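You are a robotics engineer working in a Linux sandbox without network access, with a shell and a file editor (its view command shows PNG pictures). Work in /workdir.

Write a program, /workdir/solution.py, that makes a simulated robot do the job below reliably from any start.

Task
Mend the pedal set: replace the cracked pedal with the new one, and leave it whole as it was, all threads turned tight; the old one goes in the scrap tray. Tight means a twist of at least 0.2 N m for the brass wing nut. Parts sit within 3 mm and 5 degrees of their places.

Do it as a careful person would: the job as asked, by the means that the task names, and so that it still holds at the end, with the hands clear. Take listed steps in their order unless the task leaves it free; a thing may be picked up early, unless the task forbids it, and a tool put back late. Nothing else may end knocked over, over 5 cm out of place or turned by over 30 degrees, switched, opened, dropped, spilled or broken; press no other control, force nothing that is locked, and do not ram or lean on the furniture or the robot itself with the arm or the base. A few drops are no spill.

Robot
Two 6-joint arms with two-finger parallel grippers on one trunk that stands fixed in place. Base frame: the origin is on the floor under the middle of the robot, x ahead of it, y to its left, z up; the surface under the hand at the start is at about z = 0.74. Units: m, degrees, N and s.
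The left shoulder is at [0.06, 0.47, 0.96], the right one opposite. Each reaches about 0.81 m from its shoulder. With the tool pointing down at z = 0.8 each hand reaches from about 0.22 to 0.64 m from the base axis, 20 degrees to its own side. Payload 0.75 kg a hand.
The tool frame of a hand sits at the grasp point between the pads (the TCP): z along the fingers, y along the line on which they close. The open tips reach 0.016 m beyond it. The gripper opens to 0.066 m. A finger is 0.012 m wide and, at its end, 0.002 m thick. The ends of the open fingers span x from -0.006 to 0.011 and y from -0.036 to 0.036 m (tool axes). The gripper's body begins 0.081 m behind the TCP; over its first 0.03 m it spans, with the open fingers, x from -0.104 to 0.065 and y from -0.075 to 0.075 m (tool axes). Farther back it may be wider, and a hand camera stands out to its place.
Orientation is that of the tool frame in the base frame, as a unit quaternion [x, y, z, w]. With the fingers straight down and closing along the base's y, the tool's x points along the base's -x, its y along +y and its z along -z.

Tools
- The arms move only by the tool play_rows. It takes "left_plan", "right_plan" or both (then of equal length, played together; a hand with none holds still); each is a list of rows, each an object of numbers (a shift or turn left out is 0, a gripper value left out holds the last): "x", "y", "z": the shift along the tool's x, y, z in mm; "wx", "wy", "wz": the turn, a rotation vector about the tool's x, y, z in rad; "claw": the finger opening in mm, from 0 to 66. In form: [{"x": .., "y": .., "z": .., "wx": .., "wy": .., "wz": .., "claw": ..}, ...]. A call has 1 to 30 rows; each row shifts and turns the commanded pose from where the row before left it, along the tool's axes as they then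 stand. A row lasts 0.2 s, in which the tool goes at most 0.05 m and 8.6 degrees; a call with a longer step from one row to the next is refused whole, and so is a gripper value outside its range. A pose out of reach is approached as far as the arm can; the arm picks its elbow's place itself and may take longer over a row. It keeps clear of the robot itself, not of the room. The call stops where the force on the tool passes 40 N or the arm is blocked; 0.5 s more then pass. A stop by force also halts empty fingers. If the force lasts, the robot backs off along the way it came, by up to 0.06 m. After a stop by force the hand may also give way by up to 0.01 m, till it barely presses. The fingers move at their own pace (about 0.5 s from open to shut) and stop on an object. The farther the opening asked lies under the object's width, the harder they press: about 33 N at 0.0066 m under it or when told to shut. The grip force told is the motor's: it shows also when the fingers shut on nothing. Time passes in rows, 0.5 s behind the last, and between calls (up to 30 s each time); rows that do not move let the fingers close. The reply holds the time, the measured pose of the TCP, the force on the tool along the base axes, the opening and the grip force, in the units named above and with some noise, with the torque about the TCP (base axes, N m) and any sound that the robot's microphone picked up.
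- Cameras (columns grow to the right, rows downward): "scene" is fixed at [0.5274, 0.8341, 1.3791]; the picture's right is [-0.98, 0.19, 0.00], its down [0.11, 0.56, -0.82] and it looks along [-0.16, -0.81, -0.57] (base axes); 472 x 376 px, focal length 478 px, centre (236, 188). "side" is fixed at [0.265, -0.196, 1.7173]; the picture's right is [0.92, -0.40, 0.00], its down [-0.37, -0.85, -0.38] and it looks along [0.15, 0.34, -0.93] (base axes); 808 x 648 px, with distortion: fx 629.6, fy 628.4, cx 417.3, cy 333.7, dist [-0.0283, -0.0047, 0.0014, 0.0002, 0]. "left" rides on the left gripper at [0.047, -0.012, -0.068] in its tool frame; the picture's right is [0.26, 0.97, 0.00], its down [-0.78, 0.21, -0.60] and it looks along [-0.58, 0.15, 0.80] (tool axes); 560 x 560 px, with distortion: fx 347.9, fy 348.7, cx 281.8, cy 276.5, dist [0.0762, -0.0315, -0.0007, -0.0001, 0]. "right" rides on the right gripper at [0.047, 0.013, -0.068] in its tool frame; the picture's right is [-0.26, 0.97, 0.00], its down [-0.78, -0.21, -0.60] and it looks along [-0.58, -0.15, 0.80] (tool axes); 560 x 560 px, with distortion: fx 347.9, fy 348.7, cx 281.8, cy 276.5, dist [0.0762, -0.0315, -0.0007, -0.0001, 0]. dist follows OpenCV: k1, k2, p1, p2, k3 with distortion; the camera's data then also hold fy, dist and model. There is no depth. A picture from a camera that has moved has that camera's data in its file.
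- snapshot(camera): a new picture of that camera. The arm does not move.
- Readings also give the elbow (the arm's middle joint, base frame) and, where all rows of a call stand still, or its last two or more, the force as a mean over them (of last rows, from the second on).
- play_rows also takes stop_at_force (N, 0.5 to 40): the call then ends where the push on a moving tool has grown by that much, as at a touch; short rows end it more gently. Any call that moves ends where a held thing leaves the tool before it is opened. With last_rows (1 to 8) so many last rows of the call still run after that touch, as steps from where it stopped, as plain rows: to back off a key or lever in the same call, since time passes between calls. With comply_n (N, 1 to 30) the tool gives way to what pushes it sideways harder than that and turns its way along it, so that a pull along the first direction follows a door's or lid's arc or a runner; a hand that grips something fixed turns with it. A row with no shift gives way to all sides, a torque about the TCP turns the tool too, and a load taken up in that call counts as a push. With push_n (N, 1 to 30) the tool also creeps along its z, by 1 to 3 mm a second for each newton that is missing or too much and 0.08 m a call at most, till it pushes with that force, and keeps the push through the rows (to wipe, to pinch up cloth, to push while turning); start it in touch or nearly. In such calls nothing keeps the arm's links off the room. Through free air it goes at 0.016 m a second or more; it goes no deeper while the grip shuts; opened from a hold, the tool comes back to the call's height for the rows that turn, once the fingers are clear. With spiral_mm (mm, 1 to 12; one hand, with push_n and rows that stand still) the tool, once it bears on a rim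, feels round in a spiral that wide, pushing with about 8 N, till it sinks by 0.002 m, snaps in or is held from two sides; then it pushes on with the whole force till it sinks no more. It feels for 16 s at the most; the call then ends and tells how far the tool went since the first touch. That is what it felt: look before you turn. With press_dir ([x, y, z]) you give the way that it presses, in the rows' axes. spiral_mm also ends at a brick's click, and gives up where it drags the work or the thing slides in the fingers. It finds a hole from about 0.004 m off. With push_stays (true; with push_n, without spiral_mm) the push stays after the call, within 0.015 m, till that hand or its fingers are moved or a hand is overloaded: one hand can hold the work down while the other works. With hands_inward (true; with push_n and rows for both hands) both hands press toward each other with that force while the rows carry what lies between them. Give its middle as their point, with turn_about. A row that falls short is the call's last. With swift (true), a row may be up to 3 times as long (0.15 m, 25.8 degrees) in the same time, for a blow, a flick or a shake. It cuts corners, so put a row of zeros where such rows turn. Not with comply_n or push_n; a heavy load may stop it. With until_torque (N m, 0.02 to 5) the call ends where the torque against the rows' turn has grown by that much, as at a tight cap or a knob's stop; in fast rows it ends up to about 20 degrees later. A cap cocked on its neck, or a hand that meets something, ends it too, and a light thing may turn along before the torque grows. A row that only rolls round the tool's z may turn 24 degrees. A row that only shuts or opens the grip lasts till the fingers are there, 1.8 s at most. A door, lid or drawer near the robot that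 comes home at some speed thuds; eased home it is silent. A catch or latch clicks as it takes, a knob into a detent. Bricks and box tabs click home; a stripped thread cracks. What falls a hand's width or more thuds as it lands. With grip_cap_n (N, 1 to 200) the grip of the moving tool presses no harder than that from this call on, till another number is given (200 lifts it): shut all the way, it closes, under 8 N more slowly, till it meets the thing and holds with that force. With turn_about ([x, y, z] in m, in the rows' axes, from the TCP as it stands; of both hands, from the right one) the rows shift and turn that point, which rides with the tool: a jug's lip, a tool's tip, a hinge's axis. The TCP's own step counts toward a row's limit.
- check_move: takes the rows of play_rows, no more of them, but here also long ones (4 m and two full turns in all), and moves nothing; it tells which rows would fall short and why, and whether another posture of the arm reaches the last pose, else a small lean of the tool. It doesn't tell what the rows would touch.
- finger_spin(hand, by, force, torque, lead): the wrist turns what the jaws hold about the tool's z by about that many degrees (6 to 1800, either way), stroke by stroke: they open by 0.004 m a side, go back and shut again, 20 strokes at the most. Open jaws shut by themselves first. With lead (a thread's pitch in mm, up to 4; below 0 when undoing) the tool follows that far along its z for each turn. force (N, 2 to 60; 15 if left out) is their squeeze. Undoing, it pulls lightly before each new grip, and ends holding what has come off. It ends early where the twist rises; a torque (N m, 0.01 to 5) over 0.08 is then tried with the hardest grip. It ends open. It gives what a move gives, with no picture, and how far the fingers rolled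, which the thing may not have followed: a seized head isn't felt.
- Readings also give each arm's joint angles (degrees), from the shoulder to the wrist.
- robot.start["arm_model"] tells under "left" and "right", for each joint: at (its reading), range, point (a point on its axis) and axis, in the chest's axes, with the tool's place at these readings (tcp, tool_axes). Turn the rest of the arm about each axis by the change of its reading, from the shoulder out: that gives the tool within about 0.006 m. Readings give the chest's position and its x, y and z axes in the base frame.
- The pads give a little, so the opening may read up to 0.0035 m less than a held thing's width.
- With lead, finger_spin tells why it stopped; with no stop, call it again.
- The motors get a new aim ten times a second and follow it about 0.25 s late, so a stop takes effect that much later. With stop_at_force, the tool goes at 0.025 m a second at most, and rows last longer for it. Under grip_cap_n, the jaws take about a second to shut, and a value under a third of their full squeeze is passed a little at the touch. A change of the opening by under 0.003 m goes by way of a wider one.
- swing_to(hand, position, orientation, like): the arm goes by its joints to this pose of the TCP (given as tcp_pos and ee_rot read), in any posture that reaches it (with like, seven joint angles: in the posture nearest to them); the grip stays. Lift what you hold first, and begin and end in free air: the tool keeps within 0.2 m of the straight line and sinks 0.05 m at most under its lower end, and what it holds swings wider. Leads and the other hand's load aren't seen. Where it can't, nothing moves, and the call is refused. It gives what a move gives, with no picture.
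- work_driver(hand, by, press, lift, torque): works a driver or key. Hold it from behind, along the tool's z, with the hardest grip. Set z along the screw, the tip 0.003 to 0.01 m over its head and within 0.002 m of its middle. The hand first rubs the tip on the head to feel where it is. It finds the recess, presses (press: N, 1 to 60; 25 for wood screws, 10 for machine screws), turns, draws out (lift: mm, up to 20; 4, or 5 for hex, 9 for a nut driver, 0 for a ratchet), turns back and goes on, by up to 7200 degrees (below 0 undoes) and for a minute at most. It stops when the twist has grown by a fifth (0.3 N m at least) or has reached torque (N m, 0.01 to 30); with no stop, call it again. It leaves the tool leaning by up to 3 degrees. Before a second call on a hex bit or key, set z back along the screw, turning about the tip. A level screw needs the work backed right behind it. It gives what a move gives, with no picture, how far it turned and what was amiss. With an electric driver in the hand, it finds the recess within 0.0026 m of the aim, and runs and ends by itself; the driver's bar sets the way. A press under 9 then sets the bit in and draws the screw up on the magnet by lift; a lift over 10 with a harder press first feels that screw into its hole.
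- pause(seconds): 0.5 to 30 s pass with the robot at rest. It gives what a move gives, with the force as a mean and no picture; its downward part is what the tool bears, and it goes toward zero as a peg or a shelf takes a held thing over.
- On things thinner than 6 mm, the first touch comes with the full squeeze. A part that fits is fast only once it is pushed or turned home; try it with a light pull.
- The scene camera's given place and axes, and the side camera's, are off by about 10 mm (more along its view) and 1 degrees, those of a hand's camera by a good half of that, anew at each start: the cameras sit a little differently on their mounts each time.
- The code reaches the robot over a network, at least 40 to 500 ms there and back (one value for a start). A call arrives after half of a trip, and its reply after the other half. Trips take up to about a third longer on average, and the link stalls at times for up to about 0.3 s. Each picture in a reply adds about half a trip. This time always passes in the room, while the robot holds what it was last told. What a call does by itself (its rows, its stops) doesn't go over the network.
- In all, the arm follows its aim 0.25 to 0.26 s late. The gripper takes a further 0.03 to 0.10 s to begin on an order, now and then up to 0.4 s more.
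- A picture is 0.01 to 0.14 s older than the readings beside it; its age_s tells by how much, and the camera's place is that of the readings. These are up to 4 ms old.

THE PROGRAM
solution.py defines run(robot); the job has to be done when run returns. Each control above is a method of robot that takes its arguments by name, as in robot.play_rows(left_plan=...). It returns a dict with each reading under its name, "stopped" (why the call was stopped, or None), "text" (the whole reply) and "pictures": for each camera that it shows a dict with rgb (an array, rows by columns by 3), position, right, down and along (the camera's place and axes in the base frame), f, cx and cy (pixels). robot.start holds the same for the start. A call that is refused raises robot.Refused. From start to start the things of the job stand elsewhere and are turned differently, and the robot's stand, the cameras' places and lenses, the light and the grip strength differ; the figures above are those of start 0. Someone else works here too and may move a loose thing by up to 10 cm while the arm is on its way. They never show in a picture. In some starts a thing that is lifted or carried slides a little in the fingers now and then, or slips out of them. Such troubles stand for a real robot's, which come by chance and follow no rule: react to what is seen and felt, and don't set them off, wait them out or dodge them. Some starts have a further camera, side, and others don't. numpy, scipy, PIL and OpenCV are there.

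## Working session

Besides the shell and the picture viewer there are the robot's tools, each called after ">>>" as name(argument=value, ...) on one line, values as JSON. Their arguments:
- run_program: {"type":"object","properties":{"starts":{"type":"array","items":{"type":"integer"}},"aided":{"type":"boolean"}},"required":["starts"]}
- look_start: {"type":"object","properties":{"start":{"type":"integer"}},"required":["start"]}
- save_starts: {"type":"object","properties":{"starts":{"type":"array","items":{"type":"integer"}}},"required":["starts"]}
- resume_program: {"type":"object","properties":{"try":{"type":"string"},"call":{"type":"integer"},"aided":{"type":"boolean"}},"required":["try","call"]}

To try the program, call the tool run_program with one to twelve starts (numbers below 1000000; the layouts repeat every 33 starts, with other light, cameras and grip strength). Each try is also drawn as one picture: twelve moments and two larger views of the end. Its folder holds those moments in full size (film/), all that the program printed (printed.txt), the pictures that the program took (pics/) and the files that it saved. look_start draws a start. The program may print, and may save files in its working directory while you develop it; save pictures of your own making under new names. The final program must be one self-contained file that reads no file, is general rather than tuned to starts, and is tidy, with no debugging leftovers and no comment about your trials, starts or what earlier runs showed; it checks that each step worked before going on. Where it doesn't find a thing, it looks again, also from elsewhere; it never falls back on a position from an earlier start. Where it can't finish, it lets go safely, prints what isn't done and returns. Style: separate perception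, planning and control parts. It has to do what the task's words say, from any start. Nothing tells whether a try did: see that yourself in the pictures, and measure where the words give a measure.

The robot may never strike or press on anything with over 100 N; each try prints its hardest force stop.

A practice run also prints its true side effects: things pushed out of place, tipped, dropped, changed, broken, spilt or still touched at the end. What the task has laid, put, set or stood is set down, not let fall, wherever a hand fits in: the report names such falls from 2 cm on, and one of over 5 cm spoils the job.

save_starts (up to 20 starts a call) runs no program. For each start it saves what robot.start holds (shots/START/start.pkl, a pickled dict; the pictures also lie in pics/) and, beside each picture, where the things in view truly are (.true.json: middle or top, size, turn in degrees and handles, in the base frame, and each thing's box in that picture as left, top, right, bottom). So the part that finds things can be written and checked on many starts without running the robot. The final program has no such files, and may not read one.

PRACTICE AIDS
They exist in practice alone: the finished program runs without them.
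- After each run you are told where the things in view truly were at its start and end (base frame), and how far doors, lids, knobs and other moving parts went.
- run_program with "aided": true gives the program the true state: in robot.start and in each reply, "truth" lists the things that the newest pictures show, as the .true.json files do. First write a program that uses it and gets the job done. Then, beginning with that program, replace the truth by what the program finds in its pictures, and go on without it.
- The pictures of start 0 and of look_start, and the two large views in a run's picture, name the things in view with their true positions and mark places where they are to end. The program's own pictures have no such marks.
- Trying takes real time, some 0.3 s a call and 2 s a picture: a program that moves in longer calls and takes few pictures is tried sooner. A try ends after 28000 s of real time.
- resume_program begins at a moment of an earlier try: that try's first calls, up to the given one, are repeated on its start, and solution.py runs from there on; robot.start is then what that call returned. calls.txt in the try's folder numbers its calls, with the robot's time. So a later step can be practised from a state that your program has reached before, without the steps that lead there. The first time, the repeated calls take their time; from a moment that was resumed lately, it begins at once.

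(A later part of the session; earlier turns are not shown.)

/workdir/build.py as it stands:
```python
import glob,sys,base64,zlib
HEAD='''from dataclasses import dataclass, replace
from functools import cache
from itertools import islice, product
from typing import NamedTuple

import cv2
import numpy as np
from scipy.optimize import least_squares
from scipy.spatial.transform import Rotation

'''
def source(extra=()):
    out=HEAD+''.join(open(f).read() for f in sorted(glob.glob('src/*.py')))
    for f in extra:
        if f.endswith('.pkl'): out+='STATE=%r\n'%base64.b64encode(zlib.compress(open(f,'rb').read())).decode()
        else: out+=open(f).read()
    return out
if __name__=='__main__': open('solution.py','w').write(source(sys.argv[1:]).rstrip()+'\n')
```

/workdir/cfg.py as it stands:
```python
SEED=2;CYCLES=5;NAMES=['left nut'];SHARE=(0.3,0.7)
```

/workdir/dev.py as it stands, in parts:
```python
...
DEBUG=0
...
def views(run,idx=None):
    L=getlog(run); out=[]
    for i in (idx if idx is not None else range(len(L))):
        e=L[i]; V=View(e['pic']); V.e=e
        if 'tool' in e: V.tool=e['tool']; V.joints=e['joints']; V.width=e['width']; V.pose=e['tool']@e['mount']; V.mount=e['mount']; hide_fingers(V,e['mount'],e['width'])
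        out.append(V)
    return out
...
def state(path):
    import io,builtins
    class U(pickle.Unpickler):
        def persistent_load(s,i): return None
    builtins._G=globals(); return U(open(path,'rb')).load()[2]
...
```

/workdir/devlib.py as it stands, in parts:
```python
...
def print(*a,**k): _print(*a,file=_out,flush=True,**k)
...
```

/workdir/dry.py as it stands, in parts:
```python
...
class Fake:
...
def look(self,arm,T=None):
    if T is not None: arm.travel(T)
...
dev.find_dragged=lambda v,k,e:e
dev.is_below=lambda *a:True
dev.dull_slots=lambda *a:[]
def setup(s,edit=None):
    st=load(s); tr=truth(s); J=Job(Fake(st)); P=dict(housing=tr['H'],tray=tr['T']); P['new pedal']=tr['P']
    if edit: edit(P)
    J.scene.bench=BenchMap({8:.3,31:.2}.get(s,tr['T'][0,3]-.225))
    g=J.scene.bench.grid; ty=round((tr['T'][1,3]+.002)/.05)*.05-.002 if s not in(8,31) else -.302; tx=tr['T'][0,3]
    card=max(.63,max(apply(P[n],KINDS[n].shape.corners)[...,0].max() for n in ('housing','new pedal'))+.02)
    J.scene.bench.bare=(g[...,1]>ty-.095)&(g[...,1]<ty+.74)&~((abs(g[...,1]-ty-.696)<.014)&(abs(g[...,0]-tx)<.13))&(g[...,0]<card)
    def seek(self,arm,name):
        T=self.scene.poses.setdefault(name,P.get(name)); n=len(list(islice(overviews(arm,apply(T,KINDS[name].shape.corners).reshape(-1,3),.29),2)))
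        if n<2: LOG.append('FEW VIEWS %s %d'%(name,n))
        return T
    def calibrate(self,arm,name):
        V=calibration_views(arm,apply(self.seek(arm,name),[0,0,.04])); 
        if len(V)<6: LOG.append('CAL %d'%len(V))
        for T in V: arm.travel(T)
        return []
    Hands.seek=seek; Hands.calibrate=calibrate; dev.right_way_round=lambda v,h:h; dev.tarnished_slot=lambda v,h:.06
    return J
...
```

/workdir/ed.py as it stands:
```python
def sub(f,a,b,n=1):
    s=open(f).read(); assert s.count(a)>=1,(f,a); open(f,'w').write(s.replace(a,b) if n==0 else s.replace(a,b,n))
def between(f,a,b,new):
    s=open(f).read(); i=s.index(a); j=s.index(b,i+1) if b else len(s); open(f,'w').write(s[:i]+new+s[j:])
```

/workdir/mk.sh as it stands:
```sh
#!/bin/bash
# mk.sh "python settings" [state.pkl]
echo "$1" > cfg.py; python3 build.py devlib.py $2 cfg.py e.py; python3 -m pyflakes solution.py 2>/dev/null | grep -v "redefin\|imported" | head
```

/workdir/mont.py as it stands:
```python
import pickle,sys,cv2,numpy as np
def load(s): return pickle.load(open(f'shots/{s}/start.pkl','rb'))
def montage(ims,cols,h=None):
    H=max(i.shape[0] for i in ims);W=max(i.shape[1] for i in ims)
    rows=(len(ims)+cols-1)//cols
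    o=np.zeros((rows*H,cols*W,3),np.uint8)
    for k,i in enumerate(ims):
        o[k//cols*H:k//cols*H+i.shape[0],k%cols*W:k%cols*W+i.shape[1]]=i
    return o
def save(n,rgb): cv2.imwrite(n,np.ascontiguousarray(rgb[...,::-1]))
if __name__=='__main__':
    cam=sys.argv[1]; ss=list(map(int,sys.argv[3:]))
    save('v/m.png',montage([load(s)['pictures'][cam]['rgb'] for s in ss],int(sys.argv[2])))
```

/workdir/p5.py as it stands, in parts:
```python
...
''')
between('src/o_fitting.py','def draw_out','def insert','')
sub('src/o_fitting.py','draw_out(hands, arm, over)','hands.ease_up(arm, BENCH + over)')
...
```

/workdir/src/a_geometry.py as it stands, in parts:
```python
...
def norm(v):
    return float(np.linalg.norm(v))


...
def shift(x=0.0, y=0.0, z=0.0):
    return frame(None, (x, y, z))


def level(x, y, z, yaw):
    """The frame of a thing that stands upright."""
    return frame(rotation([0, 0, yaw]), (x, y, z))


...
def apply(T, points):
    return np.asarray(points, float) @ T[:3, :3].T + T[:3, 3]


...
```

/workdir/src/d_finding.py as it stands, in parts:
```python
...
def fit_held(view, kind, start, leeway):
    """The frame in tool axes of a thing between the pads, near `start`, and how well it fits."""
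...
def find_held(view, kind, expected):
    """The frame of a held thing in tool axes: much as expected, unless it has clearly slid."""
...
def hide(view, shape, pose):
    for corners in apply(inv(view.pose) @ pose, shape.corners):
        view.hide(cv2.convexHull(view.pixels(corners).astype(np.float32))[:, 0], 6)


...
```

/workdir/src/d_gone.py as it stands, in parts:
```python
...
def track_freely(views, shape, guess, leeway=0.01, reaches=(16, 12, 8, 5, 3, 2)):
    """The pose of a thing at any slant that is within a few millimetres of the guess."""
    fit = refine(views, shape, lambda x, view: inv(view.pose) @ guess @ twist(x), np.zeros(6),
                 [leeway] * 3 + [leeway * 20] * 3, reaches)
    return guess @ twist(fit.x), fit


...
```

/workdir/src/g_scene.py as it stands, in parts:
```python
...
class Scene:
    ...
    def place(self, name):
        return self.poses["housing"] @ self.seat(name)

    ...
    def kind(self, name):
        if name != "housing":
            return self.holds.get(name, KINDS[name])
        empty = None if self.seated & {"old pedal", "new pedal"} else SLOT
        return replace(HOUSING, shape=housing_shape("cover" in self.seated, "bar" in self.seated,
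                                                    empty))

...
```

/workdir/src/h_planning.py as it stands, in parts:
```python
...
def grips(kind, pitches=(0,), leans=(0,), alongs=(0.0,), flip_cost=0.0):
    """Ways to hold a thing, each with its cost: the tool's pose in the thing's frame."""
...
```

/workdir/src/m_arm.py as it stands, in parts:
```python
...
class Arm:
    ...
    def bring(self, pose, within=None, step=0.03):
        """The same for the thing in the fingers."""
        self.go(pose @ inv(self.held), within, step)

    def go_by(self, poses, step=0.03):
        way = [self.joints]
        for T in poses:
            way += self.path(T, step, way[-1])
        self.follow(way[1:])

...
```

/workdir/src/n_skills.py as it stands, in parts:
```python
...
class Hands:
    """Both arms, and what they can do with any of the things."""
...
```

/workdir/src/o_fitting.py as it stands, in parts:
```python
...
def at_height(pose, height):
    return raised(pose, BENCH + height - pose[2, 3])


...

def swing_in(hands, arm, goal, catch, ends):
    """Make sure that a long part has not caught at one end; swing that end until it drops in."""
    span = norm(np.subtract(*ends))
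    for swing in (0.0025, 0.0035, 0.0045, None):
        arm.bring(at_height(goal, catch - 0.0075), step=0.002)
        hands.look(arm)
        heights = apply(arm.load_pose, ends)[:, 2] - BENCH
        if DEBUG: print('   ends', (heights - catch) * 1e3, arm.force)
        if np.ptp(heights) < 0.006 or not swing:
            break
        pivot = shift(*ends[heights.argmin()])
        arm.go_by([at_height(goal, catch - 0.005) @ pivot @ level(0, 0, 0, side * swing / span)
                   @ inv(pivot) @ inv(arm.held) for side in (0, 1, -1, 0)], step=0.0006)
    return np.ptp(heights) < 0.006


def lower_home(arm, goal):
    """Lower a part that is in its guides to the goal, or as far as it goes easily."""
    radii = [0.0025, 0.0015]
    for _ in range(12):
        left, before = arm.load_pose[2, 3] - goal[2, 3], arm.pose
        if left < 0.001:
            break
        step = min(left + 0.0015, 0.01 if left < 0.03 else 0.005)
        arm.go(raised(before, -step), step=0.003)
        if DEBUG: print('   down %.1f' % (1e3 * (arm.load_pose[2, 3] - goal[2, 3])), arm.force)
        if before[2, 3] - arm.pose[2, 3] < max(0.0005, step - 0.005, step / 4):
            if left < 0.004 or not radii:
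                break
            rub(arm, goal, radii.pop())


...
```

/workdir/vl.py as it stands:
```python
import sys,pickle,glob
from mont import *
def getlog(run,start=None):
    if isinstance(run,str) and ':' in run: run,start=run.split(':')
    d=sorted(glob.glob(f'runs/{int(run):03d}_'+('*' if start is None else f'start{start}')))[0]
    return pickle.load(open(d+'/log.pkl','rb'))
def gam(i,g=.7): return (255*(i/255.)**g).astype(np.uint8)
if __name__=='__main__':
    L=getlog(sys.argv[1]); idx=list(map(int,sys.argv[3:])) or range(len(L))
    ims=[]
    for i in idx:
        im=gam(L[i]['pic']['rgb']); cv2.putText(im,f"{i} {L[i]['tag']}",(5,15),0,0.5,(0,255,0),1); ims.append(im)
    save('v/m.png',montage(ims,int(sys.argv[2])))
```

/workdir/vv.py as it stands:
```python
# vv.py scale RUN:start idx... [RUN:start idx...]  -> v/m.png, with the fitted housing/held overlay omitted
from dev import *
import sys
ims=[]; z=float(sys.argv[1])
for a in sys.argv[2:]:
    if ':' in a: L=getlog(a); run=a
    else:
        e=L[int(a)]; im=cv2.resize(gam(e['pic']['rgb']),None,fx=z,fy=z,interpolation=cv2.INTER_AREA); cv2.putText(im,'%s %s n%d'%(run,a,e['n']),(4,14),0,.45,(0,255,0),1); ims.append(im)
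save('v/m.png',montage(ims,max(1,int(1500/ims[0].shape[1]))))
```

```bash
cd /workdir && sed -n 17,32p dev.py; cat > t41.py <<'E'
from dev import *
import sys,re
for s in (19,25,10,11,18,20,21,22,8):
  for step,part,k in(('put_in_bar','bar',9),('put_in_cover','cover',10),('put_in_newpedal','new pedal',8)):
    try: J=state('runs/030_start%d/state_%d.pkl'%(s,k))
    except Exception as e: continue
    S=J.scene; S.__dict__.setdefault('holds',{}); L=getlog('30:%d'%s); idx=[i for i,e in enumerate(L) if e['tag']==step]
    H=S.poses['housing']; shape=S.kind('housing').shape; out=[]
    for i in idx:
        e=L[i]
        if e['width']>KINDS[part].width+.003 or norm((e['tool']-S.place(part)@KINDS[part].grip)[:2,3])>.012: continue
        V=views('30:%d'%s,[i])[0]; held=max((find_held(V,KINDS[part],inv(g)) for _,g in grips(KINDS[part])),key=lambda h:fit_held(V,KINDS[part],h,.001)[1].count)
        hide(V,KINDS[part].shape,V.tool@held)
        P,fit=track_freely([V],shape,H,.006,(16,12,8,5,3,2))
        pts=GATES[KINDS[part]][1]
        a=apply(inv(H)@V.tool@held,pts)[:,2]; b=apply(inv(P)@V.tool@held,pts)[:,2]
        print(s,part,e['n'],'kin',(a*1e3).round(1),'seen',(b*1e3).round(1),'%.2f %d'%(fit.share,fit.count),(fit.x*1e3).round(1),(fit.spread*1e3).round(1))
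        if len(out)>4: break
        out.append(1)
E
python3 t41.py | cut -c1-190
```

```text
def views(run,idx=None):
    L=getlog(run); out=[]
    for i in (idx if idx is not None else range(len(L))):
        e=L[i]; V=View(e['pic']); V.e=e
        if 'tool' in e: V.tool=e['tool']; V.joints=e['joints']; V.width=e['width']; V.pose=e['tool']@e['mount']; V.mount=e['mount']; hide_fingers(V,e['mount'],e['width'])
        out.append(V)
    return out
def ortho(V,T,xr,yr,z,res=.00025,grid=.01,mask=False):
    xs=np.arange(xr[0],xr[1],res)+res/2; ys=np.arange(yr[1],yr[0],-res)-res/2
    X,Y=np.meshgrid(xs,ys); uv=V.project(apply(T,np.stack([X,Y,np.full_like(X,z)],-1))).astype(np.float32)
    im=cv2.remap(gam(V.rgb),uv,None,cv2.INTER_CUBIC)
    if grid:
        for x in np.arange(np.ceil(xr[0]/grid),xr[1]/grid):
            for y in np.arange(np.ceil(yr[0]/grid),yr[1]/grid):
                p=(int((x*grid-xr[0])/res),int((yr[1]-y*grid)/res)); cv2.circle(im,p,2 if x%5==0 and y%5==0 else 1,(255,0,0) if x==0 or y==0 else (0,255,0),-1)
    return im
19 bar 473 kin [104.9 104.4] seen [105.5 105.6] 0.80 60 [ -3.3  -0.3  -0.7 -10.   -3.6   6. ] [0.4 0.4 0.4 4.5 2.3 1.9]
19 bar 479 kin [81.3 79.4] seen [81.7 80. ] 0.92 54 [-3.4 -0.2 -0.4 -7.  -1.2  6.3] [0.4 0.4 0.3 3.9 1.9 2. ]
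19 bar 486 kin [84.4 52.6] seen [84.4 52.8] 0.98 50 [-3.1  0.7 -0.3  5.5 -1.2  1.1] [0.4 0.4 0.3 3.3 1.6 2.1]
19 bar 488 kin [48.2 77.2] seen [48.2 77.4] 0.98 43 [-3.2  0.3 -0.2  3.6 -1.1  1.4] [0.4 0.4 0.3 2.4 1.9 2. ]
19 bar 490 kin [32.4 92.3] seen [32.6 92.7] 0.74 35 [-3.4  0.5 -0.3 -0.9 -1.3  6.2] [0.4 0.4 0.3 2.1 2.2 2. ]
19 new pedal 413 kin [73.9 76.9] seen [74.  75.9] 0.94 29 [-0.4  0.6  2.1 10.3 27.  -0.7] [0.4 0.4 0.4 5.1 4.9 2. ]
19 new pedal 421 kin [45.2 48.8] seen [44.4 49.2] 1.00 20 [ 0.4 -0.4  0.3 -8.5  3.  -0. ] [ 0.7  0.5  1.3  7.6 27.3  1.7]
19 new pedal 431 kin [30.2 30.9] seen [29.5 32.4] 1.00 26 [ -0.6  -0.6  -0.6 -18.5  -3.4  -0.6] [ 1.2  0.6  1.3  9.2 22.1  3. ]
25 bar 492 kin [103.2 103.5] seen [102.4 102.8] 0.98 64 [ 0.6 -1.2  0.7  0.3  1.1  7.2] [0.4 0.4 0.3 3.8 2.5 1.6]
25 bar 501 kin [72.5 85.1] seen [71.7 84.6] 0.96 52 [ 0.6 -1.   0.7  0.2  1.8  6.8] [0.4 0.4 0.3 4.  2.1 1.6]
25 bar 504 kin [79.5 79.1] seen [78.6 78.5] 0.96 55 [ 0.5 -1.2  0.8 -0.1  2.   6.4] [0.4 0.4 0.3 3.8 1.9 1.5]
25 bar 510 kin [43.5 43.7] seen [45.  43.5] 1.00 52 [ 1.2 -0.4 -0.7 -0.8 -9.1 -0.7] [0.4 0.4 0.5 2.6 3.2 2.5]
25 cover 536 kin [103.1 103.5] seen [103.1 103.5] 0.00 0 [0. 0. 0. 0. 0. 0.] [  6.   6.   6. 120. 120. 120.]
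25 cover 546 kin [76.3 76.2] seen [76.3 76.2] 0.00 0 [0. 0. 0. 0. 0. 0.] [  6.   6.   6. 120. 120. 120.]
25 cover 550 kin [56.8 56.8] seen [56.8 56.8] 0.00 0 [0. 0. 0. 0. 0. 0.] [  6.   6.   6. 120. 120. 120.]
25 new pedal 457 kin [77.2 77.5] seen [77.  76.9] 0.83 55 [-0.1  0.1  1.   2.7 10.8 -0.9] [0.4 0.4 0.4 3.6 3.1 1.4]
25 new pedal 465 kin [49.5 50.6] seen [48.8 49.2] 0.97 39 [  0.4   0.    0.2   6.1 -13.4   2.9] [ 0.5  0.4  0.6  3.2 12.5  2.6]
25 new pedal 471 kin [30.1 31.2] seen [29.7 30.7] 0.97 32 [-1.1 -0.   0.9  1.3  7.8 -2.9] [ 0.8  0.4  0.6  2.5 13.2  3.9]
10 bar 482 kin [103.  102.1] seen [101.3 101.9] 0.91 64 [ -2.6   0.8   1.3 -19.3  -8.9   2.2] [0.4 0.4 0.3 4.2 1.8 1.8]
10 bar 486 kin [76.7 77.3] seen [74.8 76.8] 0.92 49 [ -2.5   1.    1.4 -11.8  -7.8   0.8] [0.4 0.4 0.3 3.6 1.6 2. ]
10 bar 492 kin [43.9 45.5] seen [42.2 44.8] 0.95 39 [ -2.8   0.9   1.4 -13.6  -4.8   3.7] [0.4 0.4 0.3 2.7 1.7 2.3]
10 cover 518 kin [103.8 103.7] seen [103.8 103.7] 0.00 0 [0. 0. 0. 0. 0. 0.] [  6.   6.   6. 120. 120. 120.]
10 cover 529 kin [76.9 82.8] seen [76.9 82.8] 0.00 0 [0. 0. 0. 0. 0. 0.] [  6.   6.   6. 120. 120. 120.]
10 cover 532 kin [82.6 80.7] seen [82.6 80.7] 0.00 0 [0. 0. 0. 0. 0. 0.] [  6.   6.   6. 120. 120. 120.]
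10 cover 537 kin [57.3 57.2] seen [57.3 57.2] 0.00 0 [0. 0. 0. 0. 0. 0.] [  6.   6.   6. 120. 120. 120.]
10 new pedal 444 kin [74.8 74.7] seen [75.2 73.7] 0.85 72 [ 0.5 -0.   0.9 11.1 11.3 -6.2] [0.4 0.4 0.3 3.3 2.4 1.4]
10 new pedal 453 kin [49.5 50.4] seen [49.6 50.3] 0.64 48 [ 0.7 -0.7  0.6  1.3 11.1 -6.4] [0.4 0.4 0.4 3.  3.1 1.7]
10 new pedal 460 kin [26.3 25.5] seen [25.7 23.3] 0.67 37 [  0.5  -0.    0.7  13.6 -12.8   1.1] [0.4 0.4 0.4 2.8 5.6 2.5]
11 bar 793 kin [103.2 101.9] seen [102.1 100.7] 0.99 72 [-1.3  0.   1.2 -3.2  0.1 -5.5] [0.4 0.4 0.3 4.2 2.6 1.6]
11 bar 801 kin [78.7 79.5] seen [77.3 78.4] 1.00 67 [-1.3 -0.3  1.2  2.2  2.  -3.7] [0.4 0.4 0.3 3.2 2.1 1.5]
11 bar 807 kin [46.9 46. ] seen [46.8 44.8] 0.98 47 [ -0.8   0.1   0.8  -7.2  -5.6 -10.6] [0.4 0.4 0.3 3.8 1.9 1.8]
11 cover 830 kin [102.8 103.1] seen [102.8 103.1] 0.00 0 [0. 0. 0. 0. 0. 0.] [  6.   6.   6. 120. 120. 120.]
11 cover 839 kin [79.6 80.3] seen [79.6 80.3] 0.00 0 [0. 0. 0. 0. 0. 0.] [  6.   6.   6. 120. 120. 120.]
11 cover 844 kin [57.5 57.5] seen [57.5 57.5] 0.00 0 [0. 0. 0. 0. 0. 0.] [  6.   6.   6. 120. 120. 120.]
11 new pedal 491 kin [70.9 70.9] seen [72.5 72.7] 0.83 63 [ 0.9 -0.7 -0.3 -2.1 25.5 -7.2] [0.4 0.4 0.3 3.4 3.  1.4]
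11 new pedal 496 kin [43.7 52.9] seen [43.6 52.3] 0.78 42 [-0.3 -0.4  0.9  3.6  8.6 -4. ] [0.4 0.4 0.4 3.2 3.7 1.5]
11 new pedal 499 kin [47.2 46.8] seen [47.3 46. ] 0.57 39 [-0.1 -0.   0.7  7.6  5.9 -4.4] [0.4 0.4 0.4 3.  3.4 1.8]
11 new pedal 520 kin [31.8 45.7] seen [29.3 42.5] 0.60 41 [  2.6  -1.4  -2.3   2.8 -87.4  40.9] [0.4 0.4 0.4 3.1 4.8 2.5]
11 new pedal 523 kin [32.8 45.7] seen [29.3 39.4] 0.55 36 [   3.4   -2.1   -2.7   16.5 -128.2   84.8] [0.4 0.4 0.3 3.3 4.7 3.1]
11 new pedal 541 kin [50.4 50.7] seen [49.5 48.1] 0.69 43 [ -1.1   1.5   2.7  13.9  16.6 -11.2] [0.3 0.4 0.3 3.  2.2 1.9]
18 bar 595 kin [104.2 102.9] seen [103.6 103.5] 0.93 64 [ -4.   -5.2   0.2 -12.9  -6.2  -7.5] [0.4 0.4 0.4 4.8 2.2 2. ]
18 bar 604 kin [80.2 79. ] seen [79.1 78.7] 0.88 50 [-3.8 -4.6  0.8 -6.5 -4.4 -8.8] [0.4 0.4 0.3 3.6 1.8 1.9]
18 bar 609 kin [42.7 42.9] seen [42.6 42.9] 0.98 44 [-4.4 -4.8  0.2 -9.2 -1.  -4.9] [0.4 0.4 0.4 2.8 1.9 2.5]
18 cover 632 kin [100.9 101.3] seen [100.9 101.3] 0.00 0 [0. 0. 0. 0. 0. 0.] [  6.   6.   6. 120. 120. 120.]
18 cover 653 kin [77.4 78.7] seen [77.4 78.7] 0.00 0 [0. 0. 0. 0. 0. 0.] [  6.   6.   6. 120. 120. 120.]
18 cover 657 kin [56.2 57.7] seen [56.2 57.7] 0.00 0 [0. 0. 0. 0. 0. 0.] [  6.   6.   6. 120. 120. 120.]
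18 new pedal 556 kin [77.2 77.9] seen [77.7 77.1] 0.72 74 [ 0.4  0.4  0.5 11.   4.7 -2.5] [0.4 0.4 0.3 3.2 1.9 1.4]
18 new pedal 566 kin [47.8 49. ] seen [47.7 48.5] 0.68 47 [ 0.1 -0.1  1.   3.4 11.6 -3.3] [0.4 0.4 0.4 3.3 3.2 1.7]
18 new pedal 571 kin [29.8 29.7] seen [29.4 27.3] 0.64 36 [  0.2   0.4   0.6  15.5 -13.7   5.1] [0.4 0.4 0.4 2.6 5.3 2.6]
20 bar 449 kin [103.1 102.6] seen [103.6 103.6] 0.93 63 [ -1.   -0.8  -0.6 -10.5  -2.4  18. ] [0.4 0.4 0.3 4.5 2.1 1.9]
20 bar 458 kin [79.4 78.7] seen [79.9 79.5] 0.97 57 [-1.1 -0.7 -0.5 -8.7 -1.4 18.8] [0.4 0.4 0.3 3.4 1.7 1.9]
20 bar 464 kin [42.6 43.1] seen [43.7 44. ] 0.81 35 [ -1.9  -1.   -0.7 -14.8   1.2  23.8] [0.4 0.4 0.3 2.8 1.7 2.1]
20 cover 483 kin [103.7 103.5] seen [103.7 103.5] 0.00 0 [0. 0. 0. 0. 0. 0.] [  6.   6.   6. 120. 120. 120.]
20 cover 493 kin [79.1 75.9] seen [79.1 75.9] 0.00 0 [0. 0. 0. 0. 0. 0.] [  6.   6.   6. 120. 120. 120.]
20 cover 497 kin [55.6 55.7] seen [55.6 55.7] 0.00 0 [0. 0. 0. 0. 0. 0.] [  6.   6.   6. 120. 120. 120.]
20 new pedal 408 kin [74.7 75.3] seen [75.2 74.5] 0.86 73 [ 0.3  0.4  0.5 10.7  5.1 -1.2] [0.4 0.4 0.3 2.7 1.9 1.4]
20 new pedal 417 kin [49.2 50.9] seen [49.3 50.2] 0.93 52 [ 0.1  0.1  0.7  7.3  5.7 -1.8] [0.3 0.4 0.3 2.6 2.7 1.5]
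20 new pedal 427 kin [28.7 26.1] seen [28.  24.8] 0.85 33 [  0.3   0.1  -0.3   5.5 -21.1   6. ] [0.4 0.4 0.4 2.7 4.7 2.1]
21 bar 491 kin [99.7 99.8] seen [99.5 99.7] 0.96 67 [-0.7  0.8  0.2 -5.5  0.5 -1.7] [0.4 0.4 0.3 3.6 2.3 1.5]
21 bar 501 kin [79.2 78.5] seen [78.5 78.3] 0.98 57 [-1.   1.   0.4 -0.6  2.4 -1. ] [0.4 0.4 0.3 3.2 1.9 1.5]
21 bar 507 kin [43.9 43.5] seen [45.1 43.6] 0.98 44 [-0.1  2.  -0.7  1.2 -6.  -8.1] [0.5 0.5 0.6 3.  4.  3.1]
21 cover 528 kin [102.1 103.4] seen [102.1 103.4] 0.00 0 [0. 0. 0. 0. 0. 0.] [  6.   6.   6. 120. 120. 120.]
21 cover 538 kin [79.4 78.7] seen [79.4 78.7] 0.00 0 [0. 0. 0. 0. 0. 0.] [  6.   6.   6. 120. 120. 120.]
21 cover 542 kin [56.6 56.2] seen [56.6 56.2] 0.00 0 [0. 0. 0. 0. 0. 0.] [  6.   6.   6. 120. 120. 120.]
21 new pedal 434 kin [69.7 69.9] seen [69.5 69.5] 0.88 60 [ 0.4 -0.4  1.   1.3 12.1 -4.9] [0.4 0.4 0.4 3.9 3.4 1.5]
21 new pedal 443 kin [48.2 48.3] seen [47.8 48. ] 0.93 42 [ 0.6 -0.6  1.1 -0.8 12.8 -5.1] [0.4 0.4 0.4 4.1 5.3 1.7]
21 new pedal 471 kin [30.3 30.8] seen [29.6 30.2] 0.97 36 [-0.  -0.3  0.6 -0.9 -0.4 -3.6] [0.4 0.4 0.4 2.7 4.3 1.9]
22 bar 603 kin [104.7 102.6] seen [104.3 103.3] 0.91 64 [ 1.2  1.1 -0.  -5.7 -5.8  5.6] [0.4 0.4 0.3 3.9 1.9 1.7]
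22 bar 614 kin [77.  77.7] seen [76.9 78.5] 0.90 55 [ 1.   1.  -0.2 -6.8 -4.8  6.4] [0.4 0.4 0.3 3.2 1.6 1.8]
22 bar 619 kin [43.6 43.7] seen [44.4 44.6] 0.89 41 [  0.3   0.9  -0.6 -12.9  -0.7  11.1] [0.4 0.4 0.3 2.4 1.6 2. ]
22 cover 639 kin [102.7 102. ] seen [102.7 102. ] 0.00 0 [0. 0. 0. 0. 0. 0.] [  6.   6.   6. 120. 120. 120.]
22 cover 644 kin [77.7 77.6] seen [77.7 77.6] 0.00 0 [0. 0. 0. 0. 0. 0.] [  6.   6.   6. 120. 120. 120.]
22 cover 648 kin [56.1 55.4] seen [56.1 55.4] 0.00 0 [0. 0. 0. 0. 0. 0.] [  6.   6.   6. 120. 120. 120.]
22 new pedal 560 kin [74. 75.] seen [74.9 77.3] 0.78 79 [  0.4  -1.3  -0.8 -12.3  14.3  -2.9] [0.4 0.4 0.4 4.1 2.8 1.5]
22 new pedal 569 kin [45.6 46. ] seen [44.4 45. ] 0.65 43 [-0.9 -0.3  2.2 -1.7 18.5 -4.5] [0.4 0.4 0.4 6.1 5.1 2. ]
22 new pedal 580 kin [29.3 29.5] seen [28.3 27.1] 0.66 37 [  0.2  -0.4   0.4  10.9 -21.9   6.9] [0.4 0.4 0.4 2.8 6.2 2.7]
8 bar 579 kin [100.  100.9] seen [ 99.1 101.3] 0.83 68 [ -3.8  -1.8   0.5 -14.4  -6.8  -7.6] [0.4 0.4 0.3 4.4 1.9 1.9]
8 bar 584 kin [77.1 75.5] seen [75.9 75.3] 0.96 55 [ -3.7  -1.5   0.9 -10.7  -5.3  -8.2] [0.4 0.4 0.3 3.8 1.7 2. ]
8 bar 589 kin [44.8 43.9] seen [45.5 43.6] 1.00 39 [-4.6 -1.2 -0.1 -4.4  5.3 -3.1] [0.5 0.5 0.5 3.8 3.  4.3]
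8 cover 611 kin [104.4 104.4] seen [104.4 104.4] 0.00 0 [0. 0. 0. 0. 0. 0.] [  6.   6.   6. 120. 120. 120.]
8 cover 689 kin [93.4 93.9] seen [93.4 93.9] 0.00 0 [0. 0. 0. 0. 0. 0.] [  6.   6.   6. 120. 120. 120.]
8 cover 691 kin [101.5 102.1] seen [101.5 102.1] 0.00 0 [0. 0. 0. 0. 0. 0.] [  6.   6.   6. 120. 120. 120.]
8 cover 692 kin [103.6 103.2] seen [103.6 103.2] 0.00 0 [0. 0. 0. 0. 0. 0.] [  6.   6.   6. 120. 120. 120.]
8 cover 761 kin [96.3 95.6] seen [96.3 95.6] 0.00 0 [0. 0. 0. 0. 0. 0.] [  6.   6.   6. 120. 120. 120.]
8 cover 762 kin [96.2 96.6] seen [96.2 96.6] 0.00 0 [0. 0. 0. 0. 0. 0.] [  6.   6.   6. 120. 120. 120.]
8 new pedal 538 kin [72.7 73.3] seen [71.8 73. ] 0.88 44 [-0.2 -0.   1.6 -5.4 17.4 -2. ] [0.4 0.4 0.4 5.3 4.8 1.5]
8 new pedal 545 kin [49.1 55.1] seen [48.  54.3] 0.95 35 [ 0.3 -0.4  1.1 -3.2  2.4 -0.7] [0.3 0.4 0.4 3.  4.5 1.5]
8 new pedal 557 kin [30.6 28.2] seen [29.4 26.5] 0.80 28 [  1.3  -0.8  -1.4   3.4 -49.5  15.4] [ 0.8  0.4  0.7  3.  14.7  4.7]
```

```bash
cd /workdir && python3 vv.py 0.85 30:19 65 66 67; sed -n 470,488p runs/030_start19/calls.txt | tr '\n' ';'
```

```text
470 835.5 s snapshot;471 841.8 s play_rows;472 843.0 s play_rows;473 843.4 s snapshot;474 845.5 s play_rows;475 846.6 s play_rows;476 847.9 s play_rows;477 849.7 s play_rows;478 851.0 s play_rows;479 851.4 s snapshot;480 853.1 s play_rows;481 854.4 s play_rows;482 857.0 s play_rows;483 858.7 s play_rows;484 861.4 s play_rows;485 863.1 s play_rows;486 863.4 s snapshot;487 865.6 s play_rows;488 865.9 s snapshot;
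```

View /workdir/v/m.png

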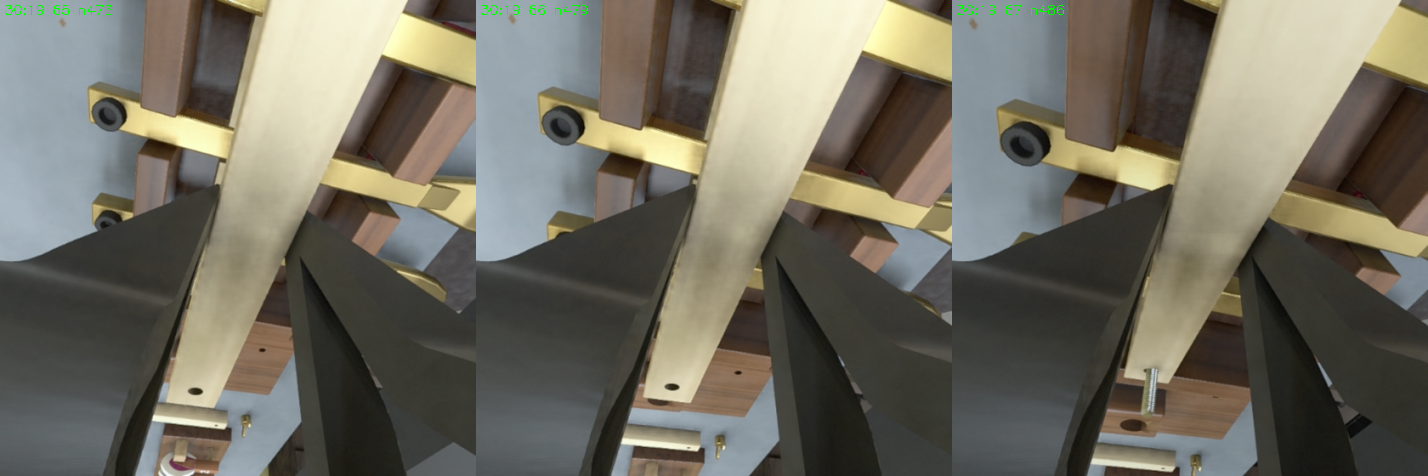

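```bash
cd /workdir && python3 - <<'E'
from ed import *
between('src/o_fitting.py','def swing_in','def lower_home','''def swing_in(hands, arm, goal, catch, ends):
    """Make sure that a long part has not caught at one end; swing that end until it drops in."""
    span, depth, swings = norm(np.subtract(*ends)), 0.0075, [0.0045, 0.0035, 0.0025, 0.0025]
    while True:
        arm.bring(at_height(goal, catch - depth), step=0.002)
        hands.look(arm)
        heights = apply(arm.load_pose, ends)[:, 2] - BENCH - catch
        if DEBUG: print('   ends', heights * 1e3, arm.force)
        if heights.max() < -0.007 or not swings:
            return heights.max() < -0.007
        if np.ptp(heights) < 0.006 and depth < 0.011:
            depth = 0.011
            continue
        pivot, turn = shift(*ends[heights.argmin()]), swings.pop() / span
        arm.go_by([at_height(goal, catch - 0.006) @ pivot @ level(0, 0, 0, side * turn)
                   @ inv(pivot) @ inv(arm.held) for side in (0, 1, -1, 0)], step=0.0006)


''')
sub('dry.py',"dev.is_below=","dev.held_elsewhere=lambda *a:False\ndev.is_below=")
sub('dry.py',"Hands.seek=seek;","Hands.seek=seek; Hands.spot=lambda s,a,n:seek(s,a,n) is not None;")
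E
sed -n 60,90p dry.py; (timeout 550 python3 dry.py $(seq 0 2 32) > v/d0.txt 2>&1 &  timeout 550 python3 dry.py $(seq 1 2 31) > v/d1.txt 2>&1; wait); cut -c1-220 v/d0.txt v/d1.txt
```

```text
    ims=[]; S=list(map(int,sys.argv[1:])) or range(33); dev.DEBUG=len(S)==1
    for s in S:
        LOG.clear(); t0=time.time(); J=setup(s); J.p0=truth(s)['P']
        sl=Hands.slide; Hands.slide=lambda self,arm,name,g,r,w=.004,sl=sl:(ROUTES.append(r) if name=='housing' else 0,LOG.append('slide %s %s'%(arm.hand,name)),sl(self,arm,name,g,r))
        try:
            for k,(w,f,*a) in enumerate(J.steps()):
                J.attempt(f,*a)
                if k==7: picture(J,ims)
                if k==STOP: break
        except Stuck as e: LOG.append('STUCK %s'%e)
        Hands.slide=sl
        print(s,'%.0fs'%(time.time()-t0),[l for l in LOG if l!='slide left housing'][:5],flush=True); len(ims)<S.index(s)+1 and picture(J,ims); cv2.putText(ims[-1],str(s),(3,14),0,.5,(255,0,0),2)
    save(os.environ.get('OUT','v/m.png'),montage(ims,5))
0 25s ['slide left new pedal']
2 18s []
4 15s []
6 11s []
8 10s []
10 14s []
12 11s []
14 11s []
16 9s []
18 11s []
20 10s []
22 10s []
24 14s ['slide right new pedal', 'slide right new pedal']
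26 9s []
28 16s []
30 13s []
32 18s []
1 16s []
3 13s []
5 24s []
7 34s ['slide left new pedal']
9 15s []
11 10s []
13 9s []
15 9s []
17 13s []
19 9s []
21 10s []
23 13s []
25 10s []
27 35s ['slide left new pedal']
29 19s []
31 14s []
```

```bash
cd /workdir && ./mk.sh ""
```

```text
(no output)
```

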